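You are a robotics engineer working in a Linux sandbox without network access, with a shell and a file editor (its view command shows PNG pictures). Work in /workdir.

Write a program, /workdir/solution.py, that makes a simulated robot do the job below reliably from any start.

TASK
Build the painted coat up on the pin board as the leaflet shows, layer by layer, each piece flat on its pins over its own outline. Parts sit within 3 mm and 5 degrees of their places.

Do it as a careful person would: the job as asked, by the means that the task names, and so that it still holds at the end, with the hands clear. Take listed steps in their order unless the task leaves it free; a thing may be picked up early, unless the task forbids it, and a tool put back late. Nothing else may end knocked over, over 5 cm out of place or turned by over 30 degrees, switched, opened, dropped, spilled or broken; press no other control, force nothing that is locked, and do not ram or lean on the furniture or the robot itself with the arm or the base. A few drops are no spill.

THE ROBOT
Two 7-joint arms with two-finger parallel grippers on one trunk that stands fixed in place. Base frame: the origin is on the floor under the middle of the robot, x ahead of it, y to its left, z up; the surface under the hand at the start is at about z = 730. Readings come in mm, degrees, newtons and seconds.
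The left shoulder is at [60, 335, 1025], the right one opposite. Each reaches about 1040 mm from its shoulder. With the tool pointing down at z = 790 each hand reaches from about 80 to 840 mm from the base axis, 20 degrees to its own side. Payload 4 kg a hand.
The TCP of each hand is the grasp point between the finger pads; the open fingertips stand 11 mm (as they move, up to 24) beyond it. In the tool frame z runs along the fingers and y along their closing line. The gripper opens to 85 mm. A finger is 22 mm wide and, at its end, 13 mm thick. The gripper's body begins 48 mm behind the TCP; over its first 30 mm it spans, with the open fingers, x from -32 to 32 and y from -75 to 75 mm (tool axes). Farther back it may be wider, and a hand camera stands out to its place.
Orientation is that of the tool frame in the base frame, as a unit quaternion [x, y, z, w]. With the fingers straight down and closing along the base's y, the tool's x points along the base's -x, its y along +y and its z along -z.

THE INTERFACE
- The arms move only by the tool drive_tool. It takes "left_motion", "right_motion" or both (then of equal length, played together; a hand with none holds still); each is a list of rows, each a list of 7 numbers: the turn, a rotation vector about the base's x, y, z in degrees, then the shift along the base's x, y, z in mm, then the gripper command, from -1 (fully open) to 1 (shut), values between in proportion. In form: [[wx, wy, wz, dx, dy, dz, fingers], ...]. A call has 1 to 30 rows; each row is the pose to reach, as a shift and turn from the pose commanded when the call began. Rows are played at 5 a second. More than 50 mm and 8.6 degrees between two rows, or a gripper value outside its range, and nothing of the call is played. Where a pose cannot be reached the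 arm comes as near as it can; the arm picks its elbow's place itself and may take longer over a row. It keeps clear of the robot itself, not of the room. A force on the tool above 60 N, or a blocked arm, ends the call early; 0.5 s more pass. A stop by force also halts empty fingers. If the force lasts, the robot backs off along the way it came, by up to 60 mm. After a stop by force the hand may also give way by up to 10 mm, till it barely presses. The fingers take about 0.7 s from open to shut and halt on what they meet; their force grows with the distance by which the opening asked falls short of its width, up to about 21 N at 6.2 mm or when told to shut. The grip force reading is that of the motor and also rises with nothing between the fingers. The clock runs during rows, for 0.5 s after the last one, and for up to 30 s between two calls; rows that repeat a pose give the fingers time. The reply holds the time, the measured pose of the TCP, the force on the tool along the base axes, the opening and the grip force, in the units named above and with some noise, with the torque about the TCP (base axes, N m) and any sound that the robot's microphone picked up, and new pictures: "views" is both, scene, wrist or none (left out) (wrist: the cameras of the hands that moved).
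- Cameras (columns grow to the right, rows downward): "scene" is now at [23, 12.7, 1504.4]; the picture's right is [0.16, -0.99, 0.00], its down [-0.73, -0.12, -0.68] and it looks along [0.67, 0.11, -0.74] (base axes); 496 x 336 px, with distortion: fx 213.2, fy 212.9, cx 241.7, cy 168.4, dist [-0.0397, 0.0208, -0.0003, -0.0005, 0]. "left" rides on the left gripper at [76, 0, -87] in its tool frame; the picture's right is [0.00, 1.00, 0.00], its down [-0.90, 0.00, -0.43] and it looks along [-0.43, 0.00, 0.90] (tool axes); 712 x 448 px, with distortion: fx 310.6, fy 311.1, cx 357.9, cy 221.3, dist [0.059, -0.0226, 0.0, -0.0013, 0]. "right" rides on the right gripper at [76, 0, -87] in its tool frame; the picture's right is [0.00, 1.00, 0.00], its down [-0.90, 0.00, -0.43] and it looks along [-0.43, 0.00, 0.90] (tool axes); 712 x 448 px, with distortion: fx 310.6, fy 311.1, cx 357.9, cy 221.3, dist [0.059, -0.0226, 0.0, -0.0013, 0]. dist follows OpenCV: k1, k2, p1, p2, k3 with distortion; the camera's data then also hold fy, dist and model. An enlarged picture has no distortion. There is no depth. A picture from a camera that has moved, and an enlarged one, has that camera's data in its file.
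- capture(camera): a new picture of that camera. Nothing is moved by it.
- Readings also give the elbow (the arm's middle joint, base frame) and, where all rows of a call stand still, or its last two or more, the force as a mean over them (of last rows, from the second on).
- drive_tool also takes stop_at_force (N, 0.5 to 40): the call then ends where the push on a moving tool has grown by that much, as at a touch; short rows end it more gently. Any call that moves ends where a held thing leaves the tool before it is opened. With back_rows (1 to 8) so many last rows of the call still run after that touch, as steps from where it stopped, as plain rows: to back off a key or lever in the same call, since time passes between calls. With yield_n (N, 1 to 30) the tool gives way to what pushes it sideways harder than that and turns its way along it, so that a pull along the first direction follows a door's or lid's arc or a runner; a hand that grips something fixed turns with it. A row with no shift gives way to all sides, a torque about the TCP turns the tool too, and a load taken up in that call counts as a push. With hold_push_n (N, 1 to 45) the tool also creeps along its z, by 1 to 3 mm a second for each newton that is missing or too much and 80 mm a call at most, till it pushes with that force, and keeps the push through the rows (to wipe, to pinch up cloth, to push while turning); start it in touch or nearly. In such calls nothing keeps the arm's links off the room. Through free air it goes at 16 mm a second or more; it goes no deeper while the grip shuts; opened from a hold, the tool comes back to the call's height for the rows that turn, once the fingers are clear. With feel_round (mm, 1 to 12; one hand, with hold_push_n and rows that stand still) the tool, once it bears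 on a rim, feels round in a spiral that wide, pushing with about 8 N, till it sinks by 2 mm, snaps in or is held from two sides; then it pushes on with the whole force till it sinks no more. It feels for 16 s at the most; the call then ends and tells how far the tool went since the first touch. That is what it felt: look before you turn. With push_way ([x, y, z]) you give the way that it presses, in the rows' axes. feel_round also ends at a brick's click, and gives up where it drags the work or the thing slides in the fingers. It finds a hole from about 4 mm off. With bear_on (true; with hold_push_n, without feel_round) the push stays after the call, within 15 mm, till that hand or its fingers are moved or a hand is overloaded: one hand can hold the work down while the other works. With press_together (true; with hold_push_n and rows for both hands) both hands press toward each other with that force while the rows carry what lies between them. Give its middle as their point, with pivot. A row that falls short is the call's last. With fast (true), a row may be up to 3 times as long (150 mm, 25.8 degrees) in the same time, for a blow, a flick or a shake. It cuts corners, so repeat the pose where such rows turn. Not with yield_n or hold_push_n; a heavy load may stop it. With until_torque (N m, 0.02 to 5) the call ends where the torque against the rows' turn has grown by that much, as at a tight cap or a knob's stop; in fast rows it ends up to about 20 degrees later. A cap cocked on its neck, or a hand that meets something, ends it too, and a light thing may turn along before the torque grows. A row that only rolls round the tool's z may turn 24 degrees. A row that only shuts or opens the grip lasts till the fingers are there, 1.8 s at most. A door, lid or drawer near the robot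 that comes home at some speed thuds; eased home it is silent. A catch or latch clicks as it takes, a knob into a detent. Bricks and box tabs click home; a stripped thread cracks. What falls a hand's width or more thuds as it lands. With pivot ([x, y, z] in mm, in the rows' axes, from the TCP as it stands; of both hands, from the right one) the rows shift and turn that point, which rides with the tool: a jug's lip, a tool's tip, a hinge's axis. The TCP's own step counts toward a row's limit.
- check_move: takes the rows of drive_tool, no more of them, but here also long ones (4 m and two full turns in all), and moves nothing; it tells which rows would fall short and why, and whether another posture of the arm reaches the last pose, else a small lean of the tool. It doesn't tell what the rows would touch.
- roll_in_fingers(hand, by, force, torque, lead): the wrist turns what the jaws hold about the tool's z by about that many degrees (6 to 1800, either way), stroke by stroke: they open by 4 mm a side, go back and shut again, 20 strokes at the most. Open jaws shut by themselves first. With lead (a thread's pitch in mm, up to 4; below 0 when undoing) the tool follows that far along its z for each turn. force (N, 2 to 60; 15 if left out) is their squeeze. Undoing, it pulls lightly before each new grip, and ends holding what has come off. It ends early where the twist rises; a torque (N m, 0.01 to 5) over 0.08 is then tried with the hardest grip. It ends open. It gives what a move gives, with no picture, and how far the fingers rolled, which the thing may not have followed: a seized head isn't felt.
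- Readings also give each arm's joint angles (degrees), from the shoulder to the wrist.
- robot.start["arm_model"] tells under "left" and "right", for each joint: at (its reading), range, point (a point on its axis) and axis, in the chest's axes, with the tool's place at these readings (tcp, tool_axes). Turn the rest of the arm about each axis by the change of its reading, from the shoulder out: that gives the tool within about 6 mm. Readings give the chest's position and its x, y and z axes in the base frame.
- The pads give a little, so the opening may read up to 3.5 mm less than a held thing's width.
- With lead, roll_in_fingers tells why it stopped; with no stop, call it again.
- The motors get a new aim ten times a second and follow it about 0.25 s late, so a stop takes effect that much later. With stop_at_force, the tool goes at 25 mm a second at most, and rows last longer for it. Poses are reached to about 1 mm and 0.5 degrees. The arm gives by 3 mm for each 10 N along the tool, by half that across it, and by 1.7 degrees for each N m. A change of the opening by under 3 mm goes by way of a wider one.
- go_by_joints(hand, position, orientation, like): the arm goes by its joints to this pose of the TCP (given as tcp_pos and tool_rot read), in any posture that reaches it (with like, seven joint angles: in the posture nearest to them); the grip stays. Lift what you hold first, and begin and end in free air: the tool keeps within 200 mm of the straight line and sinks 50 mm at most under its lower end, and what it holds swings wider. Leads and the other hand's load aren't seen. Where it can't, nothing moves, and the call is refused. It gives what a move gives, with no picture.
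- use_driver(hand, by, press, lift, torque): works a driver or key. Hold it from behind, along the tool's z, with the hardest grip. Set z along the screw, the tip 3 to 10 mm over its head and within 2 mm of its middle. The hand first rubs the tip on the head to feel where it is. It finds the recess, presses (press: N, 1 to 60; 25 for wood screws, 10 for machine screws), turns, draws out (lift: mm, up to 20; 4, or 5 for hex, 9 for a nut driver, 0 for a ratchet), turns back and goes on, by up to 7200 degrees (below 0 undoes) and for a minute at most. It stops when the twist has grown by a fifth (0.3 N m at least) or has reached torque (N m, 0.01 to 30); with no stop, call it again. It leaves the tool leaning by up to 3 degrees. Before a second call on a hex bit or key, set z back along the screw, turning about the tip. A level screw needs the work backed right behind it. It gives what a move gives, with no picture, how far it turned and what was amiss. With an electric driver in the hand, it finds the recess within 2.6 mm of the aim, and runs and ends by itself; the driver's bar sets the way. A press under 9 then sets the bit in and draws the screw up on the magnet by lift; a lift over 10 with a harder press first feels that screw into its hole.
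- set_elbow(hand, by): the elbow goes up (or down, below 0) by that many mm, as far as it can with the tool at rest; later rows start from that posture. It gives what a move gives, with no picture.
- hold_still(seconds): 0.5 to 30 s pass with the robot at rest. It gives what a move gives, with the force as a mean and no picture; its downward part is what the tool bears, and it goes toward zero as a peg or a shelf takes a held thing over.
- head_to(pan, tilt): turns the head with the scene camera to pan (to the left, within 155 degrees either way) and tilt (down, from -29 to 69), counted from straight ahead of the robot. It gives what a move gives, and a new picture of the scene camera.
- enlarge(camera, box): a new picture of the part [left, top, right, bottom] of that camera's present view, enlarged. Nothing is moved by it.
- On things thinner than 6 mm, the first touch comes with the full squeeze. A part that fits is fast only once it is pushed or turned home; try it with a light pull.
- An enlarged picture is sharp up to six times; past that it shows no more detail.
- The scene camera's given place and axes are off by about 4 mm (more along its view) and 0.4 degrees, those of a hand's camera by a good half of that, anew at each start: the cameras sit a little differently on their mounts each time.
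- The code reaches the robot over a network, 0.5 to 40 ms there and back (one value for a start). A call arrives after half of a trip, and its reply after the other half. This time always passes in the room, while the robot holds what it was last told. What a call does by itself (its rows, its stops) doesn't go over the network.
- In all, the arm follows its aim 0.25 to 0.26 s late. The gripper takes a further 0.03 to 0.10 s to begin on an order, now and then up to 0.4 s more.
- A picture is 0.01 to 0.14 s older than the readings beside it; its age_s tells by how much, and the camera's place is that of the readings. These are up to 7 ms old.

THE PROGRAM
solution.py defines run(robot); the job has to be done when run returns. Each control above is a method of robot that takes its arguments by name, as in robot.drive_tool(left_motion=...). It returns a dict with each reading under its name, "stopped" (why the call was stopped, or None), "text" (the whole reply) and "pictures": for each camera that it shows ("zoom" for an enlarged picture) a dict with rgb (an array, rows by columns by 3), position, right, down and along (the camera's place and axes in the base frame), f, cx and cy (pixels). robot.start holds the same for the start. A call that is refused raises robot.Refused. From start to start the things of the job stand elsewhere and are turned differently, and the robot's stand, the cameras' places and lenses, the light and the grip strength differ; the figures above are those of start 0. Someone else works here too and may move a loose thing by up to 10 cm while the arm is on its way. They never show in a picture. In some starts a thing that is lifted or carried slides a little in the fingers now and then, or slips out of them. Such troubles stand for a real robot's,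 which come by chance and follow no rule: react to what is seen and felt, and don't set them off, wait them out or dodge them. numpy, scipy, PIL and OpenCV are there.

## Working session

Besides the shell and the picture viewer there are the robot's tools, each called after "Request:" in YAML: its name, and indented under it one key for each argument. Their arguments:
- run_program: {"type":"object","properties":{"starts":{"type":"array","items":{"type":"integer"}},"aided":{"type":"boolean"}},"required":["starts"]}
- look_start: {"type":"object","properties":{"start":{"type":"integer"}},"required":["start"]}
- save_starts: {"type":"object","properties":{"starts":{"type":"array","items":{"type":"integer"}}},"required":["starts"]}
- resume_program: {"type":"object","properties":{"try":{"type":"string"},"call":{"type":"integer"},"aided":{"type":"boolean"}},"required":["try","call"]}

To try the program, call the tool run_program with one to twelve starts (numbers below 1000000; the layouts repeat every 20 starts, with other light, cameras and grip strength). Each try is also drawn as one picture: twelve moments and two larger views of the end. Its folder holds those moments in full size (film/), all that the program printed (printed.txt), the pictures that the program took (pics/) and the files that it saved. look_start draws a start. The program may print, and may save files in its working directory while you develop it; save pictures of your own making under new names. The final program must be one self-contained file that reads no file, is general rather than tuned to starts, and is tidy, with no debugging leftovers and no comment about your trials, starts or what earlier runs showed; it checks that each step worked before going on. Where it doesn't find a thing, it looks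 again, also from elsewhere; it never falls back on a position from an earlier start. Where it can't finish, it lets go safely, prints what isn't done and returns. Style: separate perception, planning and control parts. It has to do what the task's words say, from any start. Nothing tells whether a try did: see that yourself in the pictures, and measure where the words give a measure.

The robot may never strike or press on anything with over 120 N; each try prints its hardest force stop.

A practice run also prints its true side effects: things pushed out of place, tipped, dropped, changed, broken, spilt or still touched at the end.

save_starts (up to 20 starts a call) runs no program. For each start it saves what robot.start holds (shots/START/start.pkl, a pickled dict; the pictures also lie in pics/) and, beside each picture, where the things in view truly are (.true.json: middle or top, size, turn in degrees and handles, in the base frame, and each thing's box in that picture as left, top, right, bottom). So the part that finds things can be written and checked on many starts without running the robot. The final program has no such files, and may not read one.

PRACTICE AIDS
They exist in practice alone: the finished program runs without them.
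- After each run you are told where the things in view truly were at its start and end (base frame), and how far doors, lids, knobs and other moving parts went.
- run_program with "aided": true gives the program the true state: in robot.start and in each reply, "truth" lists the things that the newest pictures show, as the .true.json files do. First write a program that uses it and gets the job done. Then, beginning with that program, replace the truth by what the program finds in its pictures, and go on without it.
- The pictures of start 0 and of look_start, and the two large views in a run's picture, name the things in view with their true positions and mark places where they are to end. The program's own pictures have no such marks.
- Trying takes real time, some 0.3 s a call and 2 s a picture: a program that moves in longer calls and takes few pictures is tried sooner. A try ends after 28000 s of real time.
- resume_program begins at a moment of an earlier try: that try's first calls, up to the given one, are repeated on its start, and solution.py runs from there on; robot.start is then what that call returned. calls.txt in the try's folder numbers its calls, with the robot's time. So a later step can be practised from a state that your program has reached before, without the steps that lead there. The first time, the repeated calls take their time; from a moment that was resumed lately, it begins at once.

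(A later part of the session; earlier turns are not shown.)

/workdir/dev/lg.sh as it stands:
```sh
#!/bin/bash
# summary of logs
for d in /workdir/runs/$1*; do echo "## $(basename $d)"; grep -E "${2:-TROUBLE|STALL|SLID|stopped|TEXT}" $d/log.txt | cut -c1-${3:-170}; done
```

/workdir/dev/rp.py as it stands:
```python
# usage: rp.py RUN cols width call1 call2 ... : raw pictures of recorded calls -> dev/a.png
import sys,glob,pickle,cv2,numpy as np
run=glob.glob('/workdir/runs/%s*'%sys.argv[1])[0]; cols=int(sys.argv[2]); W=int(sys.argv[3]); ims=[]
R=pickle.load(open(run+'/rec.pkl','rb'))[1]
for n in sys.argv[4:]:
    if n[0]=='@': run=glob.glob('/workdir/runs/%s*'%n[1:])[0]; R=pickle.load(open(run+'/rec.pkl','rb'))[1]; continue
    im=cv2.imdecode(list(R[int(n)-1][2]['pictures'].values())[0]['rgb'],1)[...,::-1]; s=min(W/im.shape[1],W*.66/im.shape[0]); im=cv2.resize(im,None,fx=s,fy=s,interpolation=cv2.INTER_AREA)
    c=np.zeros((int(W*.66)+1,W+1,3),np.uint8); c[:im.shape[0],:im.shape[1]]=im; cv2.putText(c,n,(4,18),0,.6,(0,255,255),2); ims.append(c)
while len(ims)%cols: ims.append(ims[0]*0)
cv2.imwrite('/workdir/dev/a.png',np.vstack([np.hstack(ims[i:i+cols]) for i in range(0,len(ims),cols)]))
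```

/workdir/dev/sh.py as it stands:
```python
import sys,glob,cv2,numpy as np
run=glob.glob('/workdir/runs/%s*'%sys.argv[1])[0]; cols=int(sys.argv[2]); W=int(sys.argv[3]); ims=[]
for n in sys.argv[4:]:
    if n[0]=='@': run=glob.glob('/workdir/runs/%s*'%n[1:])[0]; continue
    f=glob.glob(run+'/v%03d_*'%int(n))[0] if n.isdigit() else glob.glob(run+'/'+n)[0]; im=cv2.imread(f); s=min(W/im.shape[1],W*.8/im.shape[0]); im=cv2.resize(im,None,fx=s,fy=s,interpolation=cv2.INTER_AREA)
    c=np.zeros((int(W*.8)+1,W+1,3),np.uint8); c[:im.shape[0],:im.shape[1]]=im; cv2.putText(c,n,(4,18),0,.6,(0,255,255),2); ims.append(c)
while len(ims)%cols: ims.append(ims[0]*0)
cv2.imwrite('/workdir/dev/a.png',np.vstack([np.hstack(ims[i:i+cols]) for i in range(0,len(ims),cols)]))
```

```bash
cd /workdir && dev/lg.sh 024_start31 '.' 190 | awk '/===== belt ties 0/{n++} n>=1' | grep -v -E 'steadied|sink|settle|hue|marks|probe' | head -90
```

```text
[484] ===== belt ties 0
[487] look_over {'belt ties': 0.67}
[488]    measure #109 belt ties q 0.98 seen 1.00 [ 422.23 -476.29  745.2 ] tilt 9.0
[488] grasp right 25.97 5.0 0.28 [396.43 -23.14 759.98 295.65   7.99   4.15] [451.12  30.44 802.54 148.07   0.     0.  ]
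[490]    measure #110 belt ties q 0.98 seen 1.00 [ 422.54 -476.55  746.06] tilt 8.6
[495]    at grasp [-0.62 -1.13  0.06  0.    0.1   0.02] 36.2
[496]    gripped 25.97 25.3
[497]    in_hand #111 belt ties q 0.95 seen 0.78 [ 423.65 -476.89  746.07] tilt 8.6 [ 1.11 -0.34  0.01 -0.01  0.   -0.73] 25.3 
[501] DROPPED belt ties 10.79
[501] TROUBLE belt ties dropped for a test 
[501] ===== belt ties 1
[507] survey {}
[510]    lead #112 belt ties q 0.96 seen 1.00 [ 472.81 -166.05  777.2 ] tilt 18.7
[511]    lead #113 belt ties q 0.96 seen 1.00 [ 472.47 -165.84  775.26] tilt 17.7
[511] scan [ 491.02 -119.07  737.65] [array([ 292., -233.,  747.]), array([ 292., -182.,  747.])]
[513] look_over {}
[514]    measure #114 belt ties q 0.98 seen 1.00 [ 472.62 -166.17  777.14] tilt 19.3
[514] grasp right 25.42 5.0 2.28 [454.57  21.19 798.93 163.92   9.63  -6.72] [475.74  28.65 804.33 149.85   6.03  10.38]
[516]    measure #115 belt ties q 0.98 seen 0.91 [ 472.78 -166.31  776.85] tilt 18.3
[519]    at grasp [ 0.72  0.34  0.13  0.02  0.16 -0.01] 35.4
[520]    gripped 25.42 25.1
[521]    in_hand #116 belt ties q 0.94 seen 0.74 [ 472.97 -166.63  776.86] tilt 18.3 [ 0.18 -0.32  0.01  0.    0.04 -0.5 ] 25.1 
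[522] TROUBLE belt ties row 1 steps farther than a row can; nothing moved Traceback (most recent call last):
  File "solution.py", line 1980, in persist
    if step():
       ~~~~^^
  File "solution.py", line 1928, in advance
    self.thread(arm)
    ~~~~~~~~~~~^^^^^
  File "solution.py", line 2065, in thread
    e = arm.robot.drive_tool(**{arm.side + '_motion': rows}); arm.read(e); arm.aim = arm.tool if e['stopped'] else rest[-1]
  File "solution.py", line 2035, in f
    rep = getattr(s.r, n)(**k); e = dict(rep)
    return self._answer()
           ~~~~~~~~~~~~^^
Refused: row 1 steps farther than a row can; nothing moved
[522] ===== belt ties 2
[523] lay_down [ 464.88 -249.31  737.63] [434.13  11.4  765.39 168.63   2.45  11.64] slant 0.01 drop -0.0
[530] look_over {'belt ties': 0.71}
[531]    measure #117 belt ties q 0.98 seen 1.00 [ 469.54 -248.02  746.64] tilt 0.0
[531] grasp right 25.68 5.0 0.08 [420.24  11.74 763.54 167.79  -0.     0.  ] [463.14  29.54 802.55 148.97   0.     0.  ]
[533]    measure #118 belt ties q 0.98 seen 1.00 [ 468.96 -248.08  746.64] tilt 0.0
[535]    at grasp [ 0.06 -0.34 -0.56 -0.23  0.33 -0.02] 36.3
[536]    gripped 25.68 25.5
[537]    in_hand #119 belt ties q 0.97 seen 0.76 [ 469.02 -247.51  746.66] tilt 0.0 [ 0.07  0.57  0.02  0.    0.04 -0.45] 25.5 
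[540] DROPPED belt ties 160.77
[540] TROUBLE belt ties dropped for a test 
[540] ===== belt ties 3
[546] survey {}
[549]    lead #120 belt ties q 0.90 seen 0.77 [ 468.15 -175.92  759.35] tilt 6.0
[550]    lead #121 belt ties q 0.87 seen 0.76 [ 471.45 -170.91  771.76] tilt 3.1
[550] scan [ 489.53 -118.85  737.65] [array([293.,  36., 747.])]
[552] look_over {}
[553]    measure #122 belt ties q 0.96 seen 1.00 [ 470.37 -172.31  767.65] tilt 0.0
[553] grasp right 63.2 5.0 2.37 [439.94  20.35 779.1  246.63  -0.01  -0.01] [459.87  28.62 797.1  241.39  -0.     0.  ]
[555]    measure #123 belt ties q 0.87 seen 1.00 [ 470.71 -172.53  767.66] tilt 0.0
[557]    at grasp [ 0.23  0.37  1.2  -0.09 -0.08 -0.01] 73.1
[558]    gripped 63.2 62.4
[559]    in_hand #124 belt ties q 0.84 seen 0.85 [ 470.62 -172.63  767.67] tilt 0.0 [-0.09 -0.1   0.01 -0.02  0.    0.08] 62.4 
[560] lay_down [ 465.13 -243.63  737.63] [421.28  11.45 757.06 258.33   0.13   0.06] slant 0.01 drop -0.0
[562] stopped stopped in row 18 (right hand): the force on the tool changed by as much as was asked; the [-0.5, 0.2, -0.1] [ 472.  -250.8  757.3]
[565] ===== belt ties 4
[569] look_over {'belt ties': 0.72}
[570]    measure #125 belt ties q 0.99 seen 1.00 [ 468.77 -241.15  746.64] tilt 0.0
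[570] grasp right 25.42 5.0 0.56 [432.59  12.3  763.55 166.18   0.    -0.01] [473.54  28.81 802.57 149.7    0.     0.  ]
[572]    measure #126 belt ties q 0.99 seen 1.00 [ 468.44 -241.53  746.65] tilt 0.0
[574]    at grasp [ 0.13  0.79 -0.14 -0.11  0.24 -0.14] 35.0
[575]    gripped 25.42 25.1
[576]    in_hand #127 belt ties q 0.97 seen 0.74 [ 468.42 -241.44  746.67] tilt 0.0 [-0.02  0.1   0.02  0.    0.04 -0.42] 25.1 
[579]    in_hand #128 belt ties q 0.92 seen 0.74 [ 462.04 -104.5   813.17] tilt 0.3 [-0.16 -0.24  0.   -0.    0.    0.08] 25.1 
[580]    board #129  q 0.97 seen 0.20 [ 479.76 -118.84  749.55] tilt 0.0 [-0.   -0.17 -0.11  0.    0.01 -0.01]
[583]    in_hand #130 belt ties q 0.92 seen 0.74 [ 461.17 -105.6   798.78] tilt 0.1 [ 0.43 -0.05  0.   -0.   -0.   -0.03] 25.1 
[584]    board #131  q 0.96 seen 0.19 [ 479.76 -118.92  749.51] tilt 0.0 [-0.   -0.08 -0.15  0.    0.01 -0.01]
[584]    ready 11.0 0.2
[587]    DOWN belt ties 0 [-0.15  0.32  2.62 -0.05 -0.    0.09]
[588]    on_pins #132 belt ties q 0.92 seen 0.69 [ 461.07 -105.18  788.46] tilt 0.4 [ 0.02  0.21  2.81  0.35  0.22 -0.05]
[590]    DOWN belt ties 1 [-0.27 -0.01  2.55  0.01  0.12 -0.17]
[591]    on_pins #133 belt ties q 0.91 seen 0.69 [ 461.08 -105.07  788.27] tilt 0.3 [ 0.03  0.32  2.62  0.3   0.08 -0.08]
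[597]    board #134  q 0.97 seen 0.32 [ 479.87 -118.87  749.58] tilt 0.0 [ 0.11  0.05 -0.08  0.    0.    0.03]
[598]    placed #135 belt ties q 0.88 seen 1.00 [-13.46 -18.67  36.12] tilt 0.4 [0.06 0.04 0.12 0.29 0.28 0.15] 0.35
[598] ===== last look 0
[601]    board #136  q 0.96 seen 0.28 [ 479.86 -119.09  749.57] tilt 0.0 [-0.   -0.22 -0.09  0.   -0.    0.02]
[602]    review #137 belt ties q 0.81 seen 0.98 [ 461.09 -105.59  785.66] tilt 0.0
[602]    review #138 belt q 0.92 seen 0.78 [ 504.83 -119.21  785.67] tilt 0.0
[602]    review #139 brown skirt panel q 0.75 seen 0.54 [ 441.27 -138.5   776.66] tilt 0.0
[602]    review #140 chestnut skirt panel q 0.96 seen 0.52 [444.14 -95.95 776.65] tilt 0.0
[602]    review #141 collar q 0.94 seen 1.00 [ 568.74 -127.4   776.66] tilt 0.0
```

```bash
cd /workdir && dev/lg.sh 024_start31 'brown|belt q' 190 | grep -E 'placed|DOWN|on_pins|STALL|review'; grep -n -i -E 'brown' runs/024_start31/printed.txt | head; python dev/sh.py 024_start31 4 470 112 114 122 123 124 134 135 139
```

```text
[357]    DOWN brown skirt panel 0 [ 0.45  0.06 -1.64  0.21  0.05 -0.1 ]
[362]    placed #83 brown skirt panel q 0.93 seen 0.82 [ 19.49 -38.73  26.33] tilt 0.1 [ 0.15  0.03 -0.67 -0.03  0.1  -0.32] 0.9
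[484]    placed #108 belt q 1.00 seen 1.00 [-0.06 24.58 36.3 ] tilt 0.1 [ 0.05 -0.06  0.3  -0.13  0.05  0.08] 0.35
[602]    review #138 belt q 0.92 seen 0.78 [ 504.83 -119.21  785.67] tilt 0.0
[602]    review #139 brown skirt panel q 0.75 seen 0.54 [ 441.27 -138.5   776.66] tilt 0.0
```

View /workdir/dev/a.png

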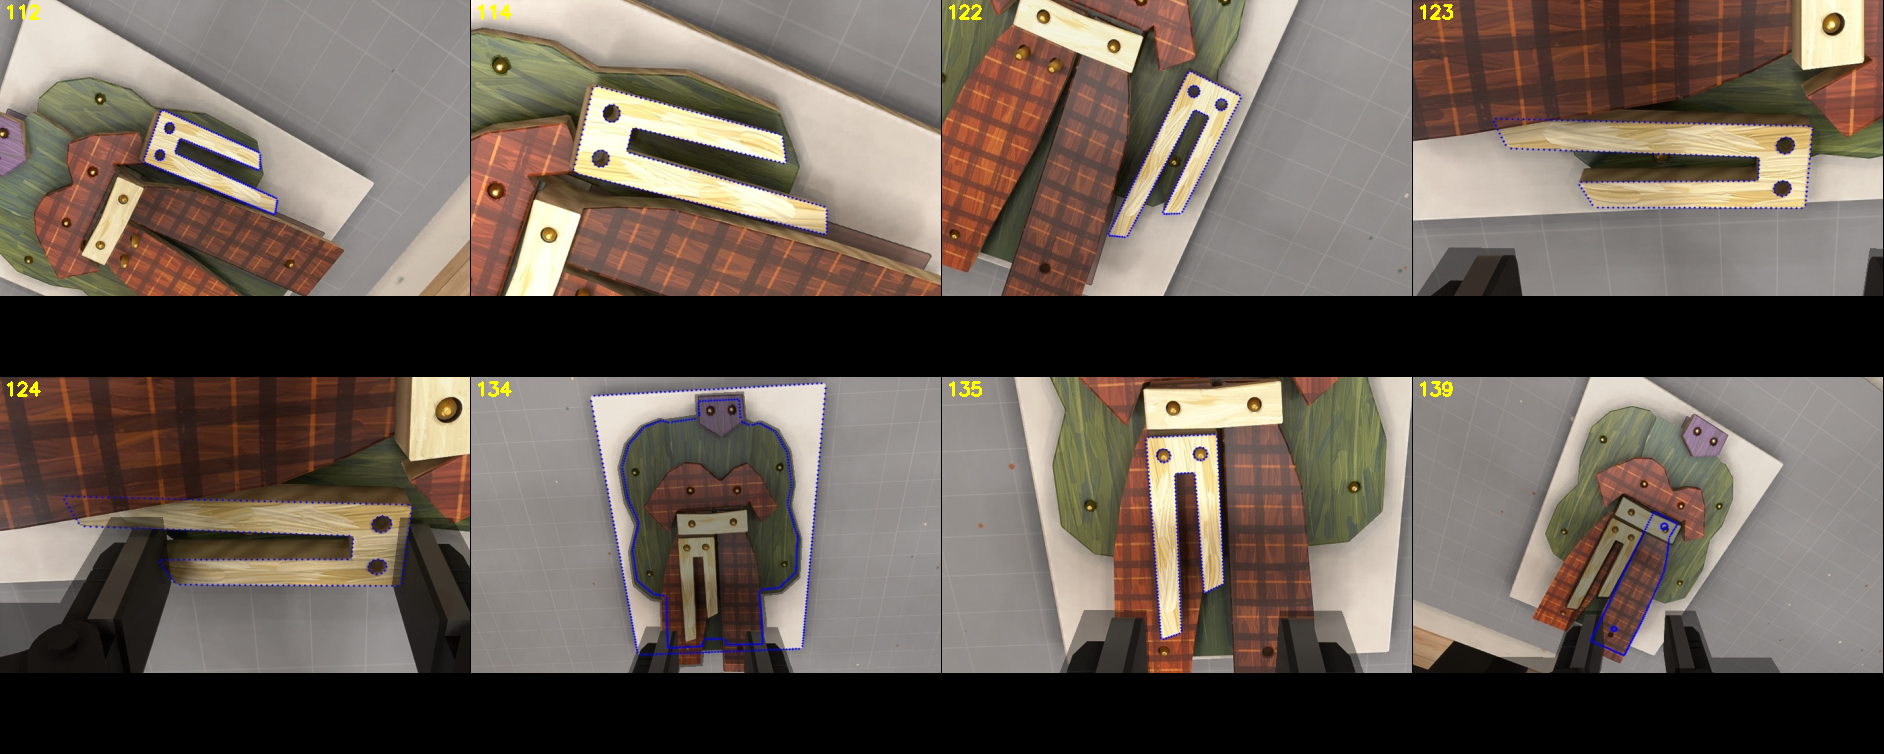

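```bash
cd /workdir && cat dev/r2.py; python dev/r2.py 024_start31 515 525 | cut -c1-220; python dev/sh.py 024_start31 3 620 113 115 116 120 121 122
```

```text
from ld import *
st,REC=pickle.load(open(glob.glob('/workdir/runs/%s*'%sys.argv[1])[0]+'/rec.pkl','rb'))
for i,(n,k,e) in enumerate(REC):
    if n!='drive_tool' or not int(sys.argv[2])<=i+1<int(sys.argv[3]): continue
    for h in('left','right'):
        if h+'_motion' in k:
            r=np.array(k[h+'_motion'][-1]); print(i+1,h[0],len(k[h+'_motion']),'row',np.r_[r[3:6],r[:3]],'pos',e[h+'_tcp_pos'],'F',e[h+'_ft_force'],'T',e[h+'_wrist_torque'],e[h+'_gripper_width'],e[h+'_grip_force'],k.get('stop_at_force'),bool(e['stopped']))
515 r 16 row [ 13.15 -11.22 -98.14   7.82 -10.03  72.61] pos [483.9, -169.5, 833.3] F [-0.1, 0.9, 0.6] T [0.01, -0.01, 0.03] 35.4 0.1 None False
517 r 5 row [  0.45  -0.55 -19.85  -0.43   0.85   0.15] pos [483.4, -169.7, 813.3] F [-0.1, 0.5, -0.6] T [0.02, 0.02, 0.03] 35.4 0.0 5.0 False
518 r 1 row [ 0.46 -0.48 -0.39 -0.1  -0.11  0.15] pos [484.6, -170.6, 813.3] F [0.5, 0.7, -0.3] T [-0.03, 0.02, -0.01] 35.4 0.1 None False
519 r 10 row [ -0.14  -0.03 -14.39   0.19  -0.02  -0.12] pos [483.6, -171.0, 798.4] F [-0.9, -0.4, 0.0] T [-0.01, -0.01, 0.03] 35.4 0.0 4.0 False
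520 r 3 row [ 0.  0.  0. -0. -0. -0.] pos [483.6, -171.0, 798.4] F [-0.1, 0.0, -1.0] T [-0.01, 0.01, 0.0] 25.1 28.3 None False
522 r 7 row [-0.36 -0.17 47.64 -0.01 -0.08  0.  ] pos [483.9, -171.0, 845.2] F [-0.9, 0.1, -1.4] T [0.04, -0.06, 0.0] 25.1 27.7 None False
523 r 1 row [ 0.    0.    0.87  0.    0.   -0.  ] pos [483.9, -170.9, 846.1] F [-0.4, 0.3, -1.4] T [0.01, 0.02, -0.01] 25.1 27.5 None False
524 r 4 row [  1.66 -78.27 -13.69 -11.19  14.49  -3.88] pos [486.2, -249.3, 834.3] F [-0.6, 1.1, -0.9] T [-0.01, 0.02, -0.01] 25.1 28.1 None False
```

View /workdir/dev/a.png

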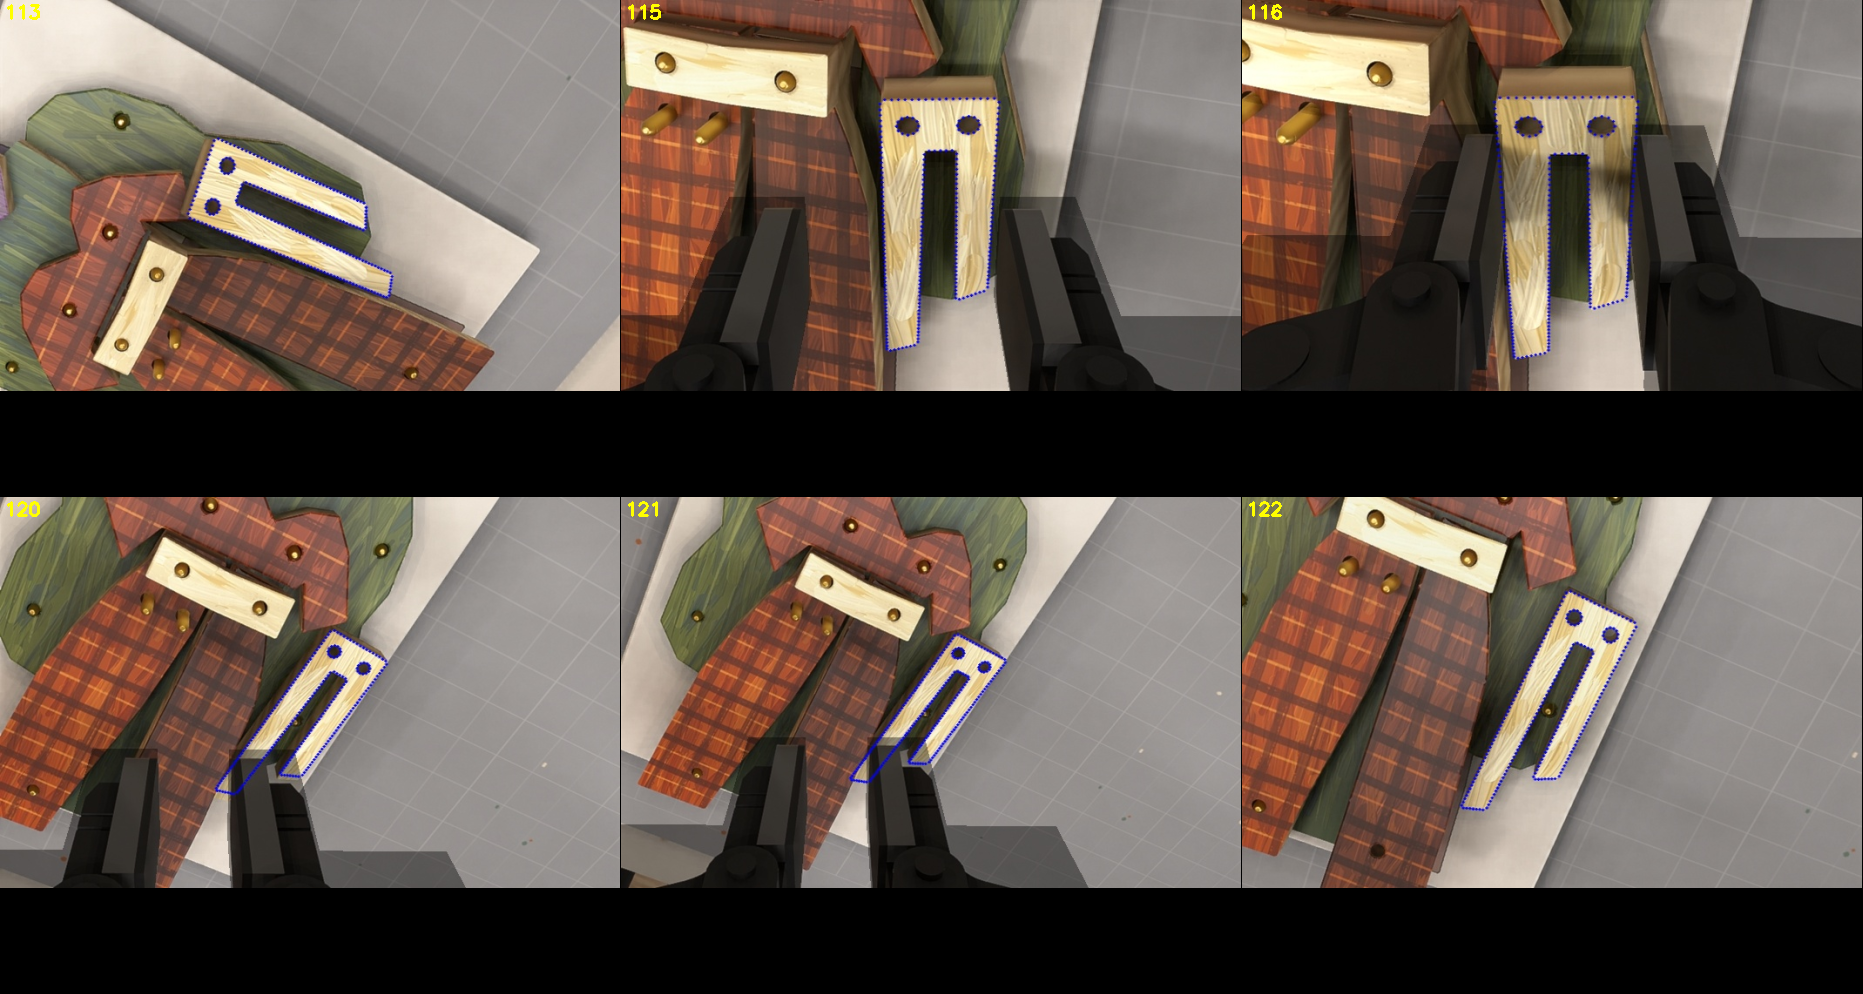

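```bash
cd /workdir && dev/lg.sh 024_start32 '.' 190 | awk '/===== collar 0/{n++} n>=1' | grep -v -E 'steadied|sink|settle|hue|marks|probe' | head -75; grep -i collar runs/024_start32/printed.txt | tail -5 | cut -c1-250; dev/lg.sh 024_start27 '.' 190 | grep -B22 -A8 'not seen on its pins' | grep -v -E 'sink|settle|steadied'
```

```text
[155] ===== collar 0
[159] look_over {'collar': 0.91, 'belt': 0.41}
[160]    measure #40 collar q 0.99 seen 1.00 [610.06  90.02 746.66] tilt 0.0
[160] grasp left 28.25 5.0 2.15 [602.84 -24.06 763.4  148.03   0.     0.  ] [626.06 -35.36 793.4  218.39  -0.     0.  ]
[162]    measure #41 collar q 0.99 seen 1.00 [609.88  90.31 746.66] tilt 0.0
[164]    at grasp [-0.54  0.12 -0.81 -0.05 -0.1  -0.01] 38.2
[165]    gripped 28.25 27.9
[166]    in_hand #42 collar q 0.86 seen 0.70 [610.05  90.61 746.66] tilt 0.0 [ 0.16  0.3  -0.   -0.   -0.    0.17] 27.9 
[170] DROPPED collar 77.45
[170] TROUBLE collar dropped for a test 
[170] ===== collar 1
[176] survey {'brown skirt panel': 0.88, 'chestnut skirt panel': 0.87, 'belt': 0.69, 'belt ties': 0.36}
[179]    lead #43 collar BACK q 0.87 seen 1.00 [563.64 102.8  746.65] tilt 0.0
[180]    lead #44 collar BACK q 0.59 seen 1.00 [556.91  80.62 776.37] tilt 44.2
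[180] scan [490.62 -20.31 737.66] [array([570.,  98., 747.])]
[183] look_over {}
[184]    measure #45 collar BACK q 0.98 seen 1.00 [563.41 103.1  746.66] tilt 0.0
[184] grasp left 22.48 5.0 6.29 [557.43 -23.7  764.45  82.2  -44.58   6.11] [629.82 -36.28 794.45 306.3   36.27  26.64]
[186]    measure #46 collar BACK q 0.98 seen 1.00 [563.08 102.56 746.67] tilt 0.0
[188]    at grasp [ 0.08 -0.02 -0.16  0.16 -0.04  0.08] 32.8
[189]    gripped 22.48 22.3
[190] lay_down [490.36 104.03 737.66] [485.67 -27.9  764.97 298.12 -39.42 -21.25] slant 90.0 drop 2.31
[191] stopped stopped in row 30 (left hand): the held thing left the tool; the commanded pose is now the [-0.4, 0.3, -0.1] [509.12 106.87 844.41]
[191] TROUBLE collar it slipped out of the fingers 
[191] ===== collar 2
[194] look_over {}
[195]    measure #47 collar BACK q 0.05 seen 1.00 [504.64  86.26 747.11] tilt 45.4
[198]    lead #48 collar BACK q 0.77 seen 1.00 [499.05  55.55 762.88] tilt 6.0
[199]    lead #49 collar BACK q 0.75 seen 1.00 [497.96  53.67 758.67] tilt 0.0
[199] scan [504.41  89.74 746.66] [array([290.,  28., 747.]), array([289., 134., 747.]), array([290., 227., 747.])]
[201] look_over {}
[202]    measure #50 collar BACK q 0.88 seen 1.00 [497.88  53.89 758.66] tilt 0.0
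[202] grasp left 22.74 3.5 15.33 [522.51 -33.28 780.67 130.26  26.7   22.62] [626.88 -35.91 798.67 124.43  28.87  19.79]
[204]    measure #51 collar BACK q 0.75 seen 1.00 [498.03  56.09 758.67] tilt 0.0
[204] TROUBLE collar it was not where it had been seen 
[204] ===== collar 3
[207] look_over {'brown skirt panel': 0.63}
[208]    measure #52 collar BACK q 0.91 seen 1.00 [498.05  54.54 758.66] tilt 0.0
[209] grasp right 22.74 5.0 14.46 [579.88  41.03 779.44  56.39  37.48 -24.91] [589.2   30.5  797.44  58.03  38.17 -23.83]
[211]    measure #53 collar BACK q 0.69 seen 1.00 [498.29  53.6  759.  ] tilt 0.3
[211] TROUBLE collar it was not where it had been seen 
[211] ===== collar 4
[216] look_over {}
[217]    measure #54 collar BACK q 0.89 seen 1.00 [498.76  54.6  758.66] tilt 0.0
[217] grasp left 22.74 2.0 15.33 [522.93 -33.16 780.67 130.98  26.43  22.95] [626.88 -35.91 798.67 124.43  28.87  19.79]
[219]    measure #55 collar BACK q 0.76 seen 1.00 [497.94  55.57 758.67] tilt 0.0
[223]    at grasp [-0.15  0.07 -0.44  0.11 -0.05 -0.2 ] 26.9
[224]    gripped 22.74 22.5
[225] lay_down [490.6  103.67 737.65] [480.08 -26.5  763.25 116.62 -49.21 -24.8 ] slant 90.0 drop 5.56
[230] ===== collar 5
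[234] look_over {}
[235]    measure #56 collar q 0.06 seen 1.00 [492.13 102.46 746.05] tilt 37.8
[238]    lead #57 collar BACK q 0.41 seen 1.00 [484.93  93.25 745.71] tilt 43.7
[238] scan [490.6  103.67 746.65] [array([487.,  94., 747.])]
[240] look_over {}
[241]    measure #58 collar BACK q 0.44 seen 1.00 [492.69  93.56 746.76] tilt 48.1
[242]    measure #59 collar EDGE0 q 1.00 seen 1.00 [488.7   97.61 765.88] tilt 0.0
[244]    side #60 collar EDGE0 q 1.00 seen 1.00 [488.7   97.61 765.88] tilt 0.0 1.0 [np.float64(0.029133741259574866)]
[246]    side #61 collar EDGE0 q 1.00 seen 1.00 [488.7   97.61 765.88] tilt 0.0 -1.0 [np.float64(0.029133741259574866), np.float64(0.23183333694934846)]
[246] grasp left 22.54 5.0 3.44 [494.65 -29.95 765.67 299.33  30.51  17.15] [633.08 -34.9  776.45  34.93 -20.04  28.69]
[251]    at grasp [ 0.17 -0.22  0.15 -0.23 -0.09  0.2 ] 33.4
[252]    gripped 22.54 22.1
[253] lay_down [465.01 103.62 737.65] [470.01 -29.03 767.9   59.12   4.11  -2.44] slant 49.99 drop 0.0
[259] ===== collar 6
[262] look_over {'collar': 0.88}
[263]    measure #62 collar q 0.98 seen 1.00 [463.84 105.54 746.66] tilt 0.0
[263] grasp left 28.25 5.0 2.89 [465.5  -29.66 763.4  150.54   0.01   0.  ] [624.49 -35.48 793.4   38.51   0.    -0.  ]
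[265]    measure #63 collar q 0.99 seen 1.00 [464.03 105.62 746.66] tilt 0.0
[268]    at grasp [-0.12  0.08 -0.02  0.06  0.1  -0.08] 38.4
[269]    gripped 28.25 28.1
[270]    in_hand #64 collar q 0.90 seen 0.69 [463.56 105.71 746.65] tilt 0.0 [-0.47  0.1  -0.   -0.01 -0.01  0.16] 28.1 
[274] DROPPED collar 40.57
[274] TROUBLE collar dropped for a test 
[274] ===== collar 7
[281] survey {'brown skirt panel': 0.89, 'chestnut skirt panel': 0.88, 'belt': 0.7, 'belt ties': 0.36}
collar: it was not found
collar: it was not found
collar: it was not found
collar: it was not found
Not done: collar, chestnut skirt panel, brown skirt panel, belt, belt ties
[356]    board #86  q 0.73 seen 0.29 [480.22 -19.74 749.42] tilt 0.0 [ 0.35  0.06 -0.02 -0.   -0.01  0.02]
[358]    ready 20.0 0.56
[364]    DOWN brown skirt panel 0 [-0.05  0.84  5.94  0.07 -0.05 -0.05]
[365]    on_pins #87 brown skirt panel q 0.84 seen 0.62 [441.21 -39.23 788.35] tilt 6.0 [-0.26 -0.13 11.91 -0.26 -6.   -0.1 ]
[368]    DOWN brown skirt panel 1 [ 0.09  2.12 -3.45  0.6  -0.08 -0.1 ]
[372]    board #88  q 0.99 seen 0.29 [479.63 -19.73 749.43] tilt 0.0 [-0.59  0.   -0.01 -0.    0.    0.07]
[373]    placed #89 brown skirt panel q 0.39 seen 1.00 [ 19.48 -38.6   30.58] tilt 1.0 [0.15 0.17 3.58 0.98 0.22 0.32] 4.86
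[376]    board #90  q 0.99 seen 0.30 [479.55 -20.47 749.4 ] tilt 0.0 [-0.09 -0.73 -0.04 -0.    0.   -0.01]
[377]    placed #91 brown skirt panel q 0.39 seen 1.00 [ 19.17 -38.81  29.92] tilt 2.7 [-0.17 -0.05  2.92  2.66  0.4  -0.06] 6.32
[380]    board #92  q 0.98 seen 0.29 [479.76 -19.87 749.39] tilt 0.0 [ 0.21  0.6  -0.05  0.   -0.    0.01]
[381]    placed #93 brown skirt panel q 0.34 seen 1.00 [ 19.27 -38.75  30.26] tilt 2.4 [-0.07  0.01  3.26  2.38 -0.03  0.09] 6.19
[383]    board #94  q 0.99 seen 0.29 [479.78 -20.46 749.43] tilt 0.0 [ 0.02 -0.59 -0.01 -0.    0.   -0.  ]
[384]    placed #95 brown skirt panel q 0.40 seen 0.95 [ 18.92 -38.98  33.96] tilt 6.1 [-0.41 -0.21  6.96  6.01 -1.32  0.64] 14.42
[384] TROUBLE brown skirt panel it was not seen on its pins 
[384] ===== brown skirt panel 1
[390] survey {'belt': 0.73, 'belt ties': 0.53}
[392] scan by brushwork [490.52 -19.72 737.44] 67 [439.33 -39.57 784.58] 9.1
[393]    lead #96 brown skirt panel q 0.75 seen 1.00 [438.92 -39.33 782.82] tilt 8.6
[394]       brushwork 166 [18.71 -5.79 38.12  0.65 -8.89  0.17]
[394]    lead #97 brown skirt panel q 0.79 seen 1.00 [439.13 -39.52 783.8 ] tilt 9.0
```

```bash
cd /workdir && dev/lg.sh 024_start32 '.' 190 | awk '/===== collar 7/{n++} n>=1' | grep -v -E 'steadied|sink|settle|hue|marks|probe' | head -24;  dev/lg.sh 024_start27 '.' 190 | grep -A24 'not seen on its pins' | grep -v -E 'sink|settle|steadied' | tail -16; python dev/rp.py 024_start32 3 620 277 278 279 280 283 287; cp dev/a.png dev/b.png; python dev/sh.py 024_start27 3 620 85 87 89 91 95 97
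```

```text
[274] ===== collar 7
[281] survey {'brown skirt panel': 0.89, 'chestnut skirt panel': 0.88, 'belt': 0.7, 'belt ties': 0.36}
[284]    lead #65 collar BACK q 0.37 seen 1.00 [535.15  38.66 746.05] tilt 11.9
[285]    lead #66 collar BACK q 0.46 seen 1.00 [530.13  14.22 784.81] tilt 39.4
[285] scan [491.41 -19.8  737.66] []
[289]    lead #67 collar BACK q 0.30 seen 0.84 [303.93 406.67 746.82] tilt 53.1
[290]    lead #68 collar BACK q 0.16 seen 1.00 [570.91 402.92 746.32] tilt 27.3
[291]    lead #69 collar BACK q 0.19 seen 0.79 [573.08 427.5  744.81] tilt 20.3
[291] scan [490.79 160.2  737.65] [array([334., 399., 747.]), array([567., 401., 747.]), array([612., 412., 747.])]
[293] look_over {}
[295] look_over {}
[298] scan [ 492.03 -199.8   737.66] []
[301]    lead #70 collar BACK q 0.36 seen 0.42 [539.4   22.16 784.18] tilt 46.7
[302]    lead #71 collar BACK q 0.28 seen 0.73 [517.97  31.59 749.75] tilt 17.7
[302] scan [641.41 -19.28 737.68] []
[306]    lead #72 collar BACK q 0.39 seen 0.65 [407.69 416.29 748.78] tilt 42.4
[307]    lead #73 collar BACK q 0.16 seen 0.47 [439.25 411.77 750.  ] tilt 48.6
[308]    lead #74 collar BACK q 0.27 seen 0.96 [655.52 413.89 747.06] tilt 25.3
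[308] scan [620.65 200.65 737.68] [array([484., 402., 747.]), array([709., 476., 747.]), array([404., 412., 747.]), array([470., 405., 747.]), array([659., 415., 747.]), array([652., 404., 7
[310] look_over {}
[312] look_over {}
[313]    measure #75 collar EDGE1 q 0.57 seen 0.75 [724.86 460.84 755.89] tilt 0.0
[314]    measure #76 collar EDGE2 q 0.48 seen 0.75 [726.35 458.82 752.13] tilt 0.0
[318]    lead #77 collar BACK q 0.51 seen 1.00 [539.74   1.87 783.31] tilt 19.3
[390] survey {'belt': 0.73, 'belt ties': 0.53}
[392] scan by brushwork [490.52 -19.72 737.44] 67 [439.33 -39.57 784.58] 9.1
[393]    lead #96 brown skirt panel q 0.75 seen 1.00 [438.92 -39.33 782.82] tilt 8.6
[394]       brushwork 166 [18.71 -5.79 38.12  0.65 -8.89  0.17]
[394]    lead #97 brown skirt panel q 0.79 seen 1.00 [439.13 -39.52 783.8 ] tilt 9.0
[395]       brushwork 149 [-4.86 -0.55  2.52  0.18 -9.2  -0.  ]
[395]    lead #98 brown skirt panel q 0.75 seen 1.00 [439.31 -39.61 784.35] tilt 9.3
[396]       brushwork 153 [-17.37 -10.25  37.98   0.67  -8.82   0.2 ]
[396]    lead #99 brown skirt panel q 0.77 seen 1.00 [439.12 -39.47 783.74] tilt 8.9
[396] scan [490.52 -19.72 737.44] [array([ 292., -121.,  746.]), array([293., 208., 746.])]
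[398] look_over {}
[399]    measure #100 brown skirt panel q 0.82 seen 1.00 [439.26 -39.39 783.74] tilt 8.9
[399]    marks 582
[399] grasp right 34.21 2.0 4.29 [439.82  41.56 792.41 141.58  -6.2   -6.35] [442.26  41.19 792.7  141.91   0.     0.  ]
[401]    measure #101 brown skirt panel q 0.87 seen 0.78 [439.32 -39.58 784.25] tilt 9.5
[401]    marks 534Traceback (most recent call last):
  File "/workdir/dev/rp.py", line 7, in <module>
    im=cv2.imdecode(list(R[int(n)-1][2]['pictures'].values())[0]['rgb'],1)[...,::-1]; s=min(W/im.shape[1],W*.66/im.shape[0]); im=cv2.resize(im,None,fx=s,fy=s,interpolation=cv2.INTER_AREA)
                    ~~~~~~~~~~~~~~~~~~~~~~~~~~~~~~~~~~~~~~~~~^^^
IndexError: list index out of range
```

View /workdir/dev/b.png

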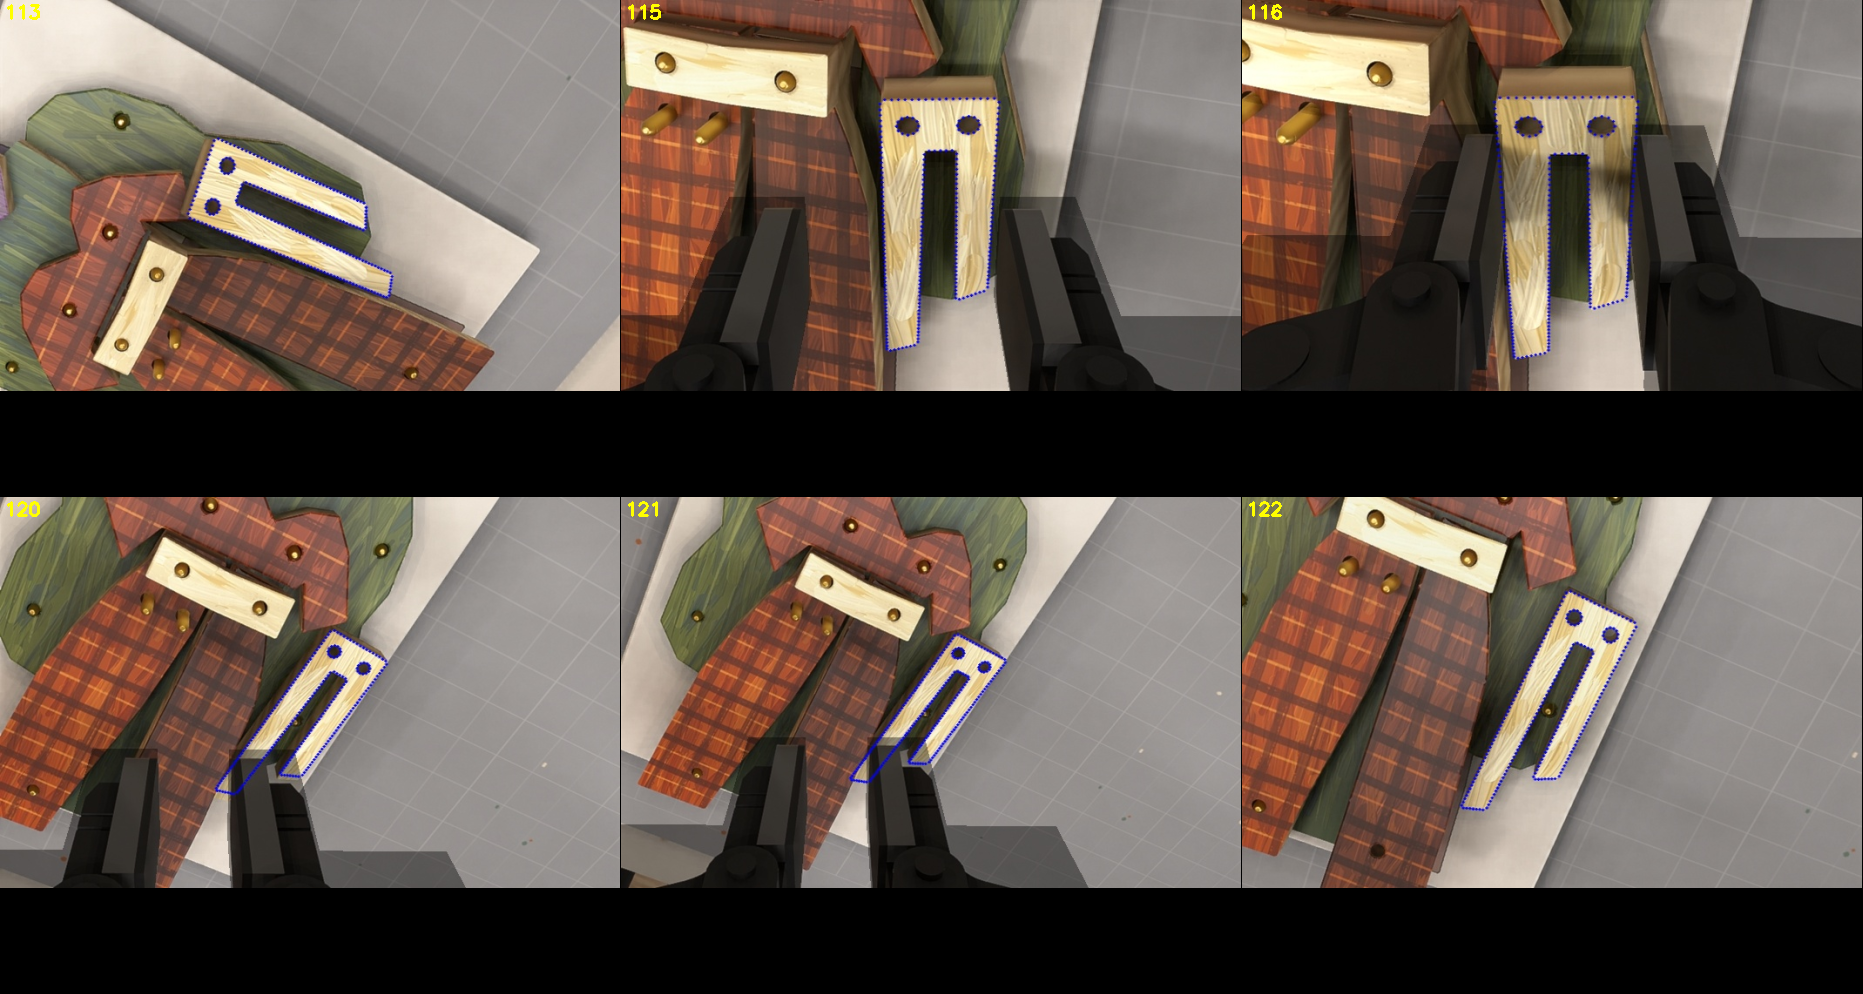

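View /workdir/dev/a.png

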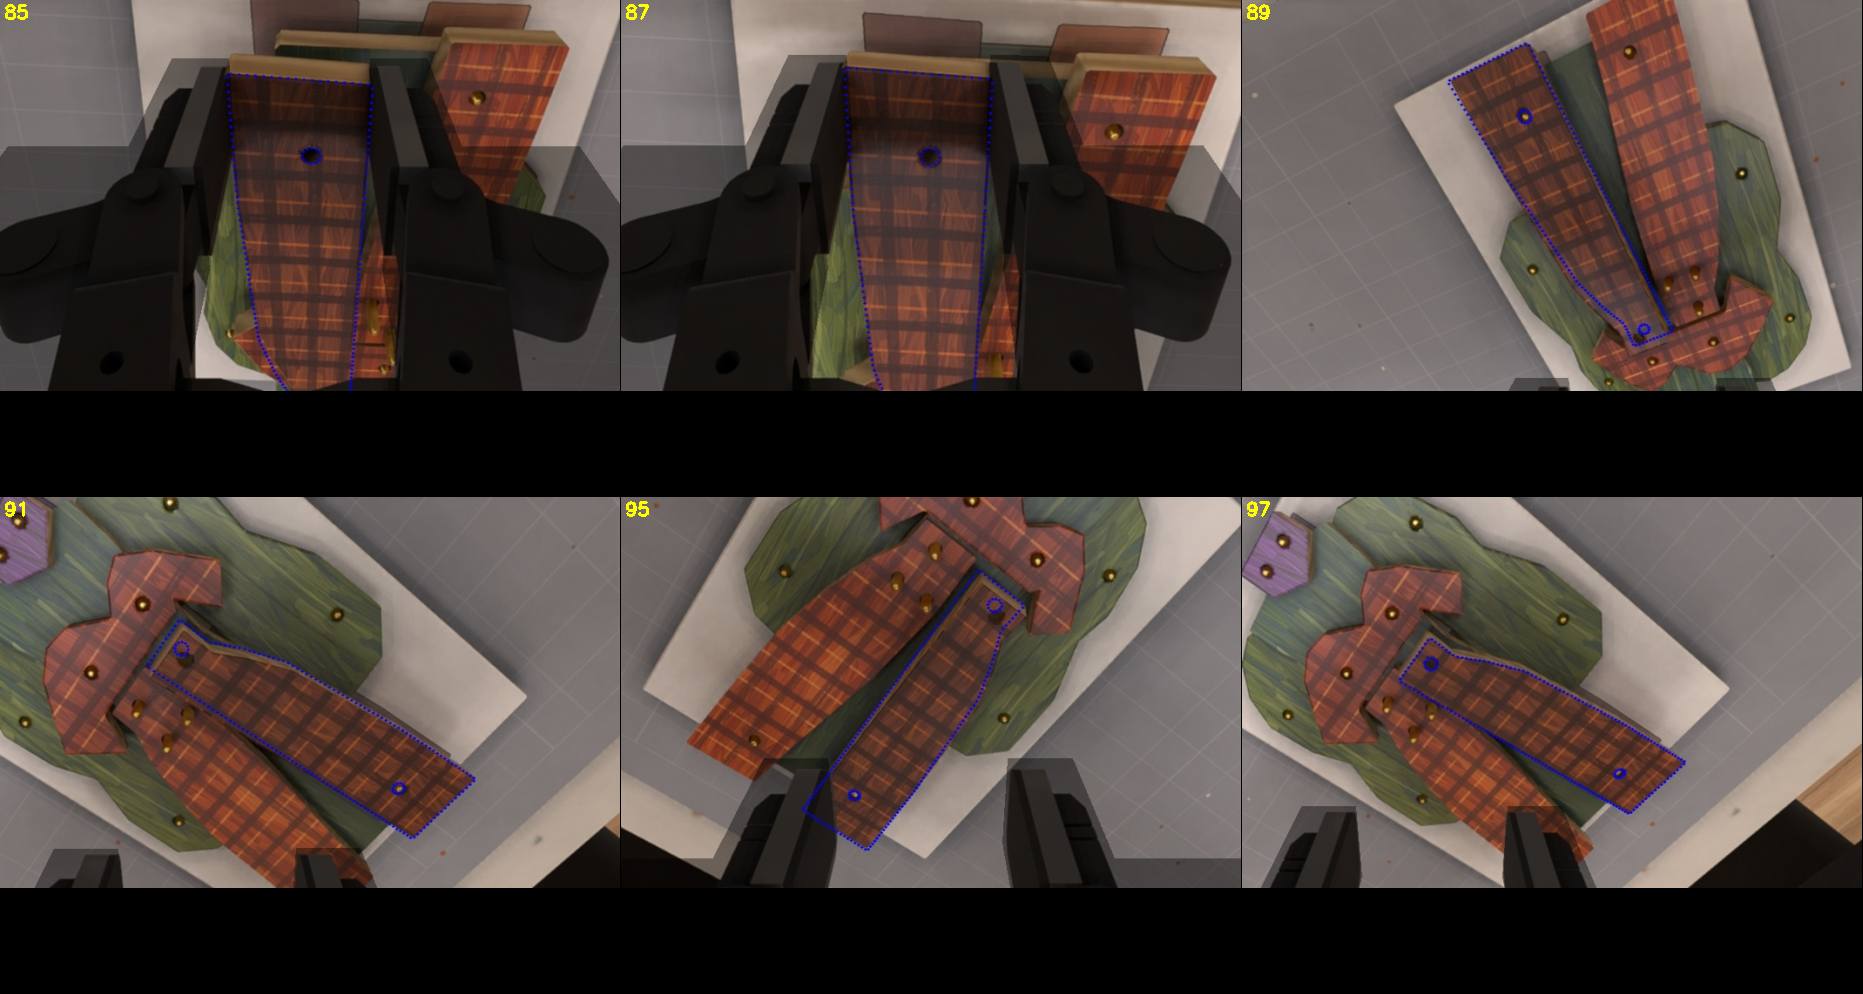

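```bash
cd /workdir && python dev/sh.py 024_start32 3 620 65 66 70 71 77 'film/11*'; cat runs/024_start32/printed.txt | tail -5
```

```text
collar: it was not found
collar: it was not found
collar: it was not found
Not done: collar, chestnut skirt panel, brown skirt panel, belt, belt ties
calls 494 pictures 227 cpu 386 t [1192.6]
```

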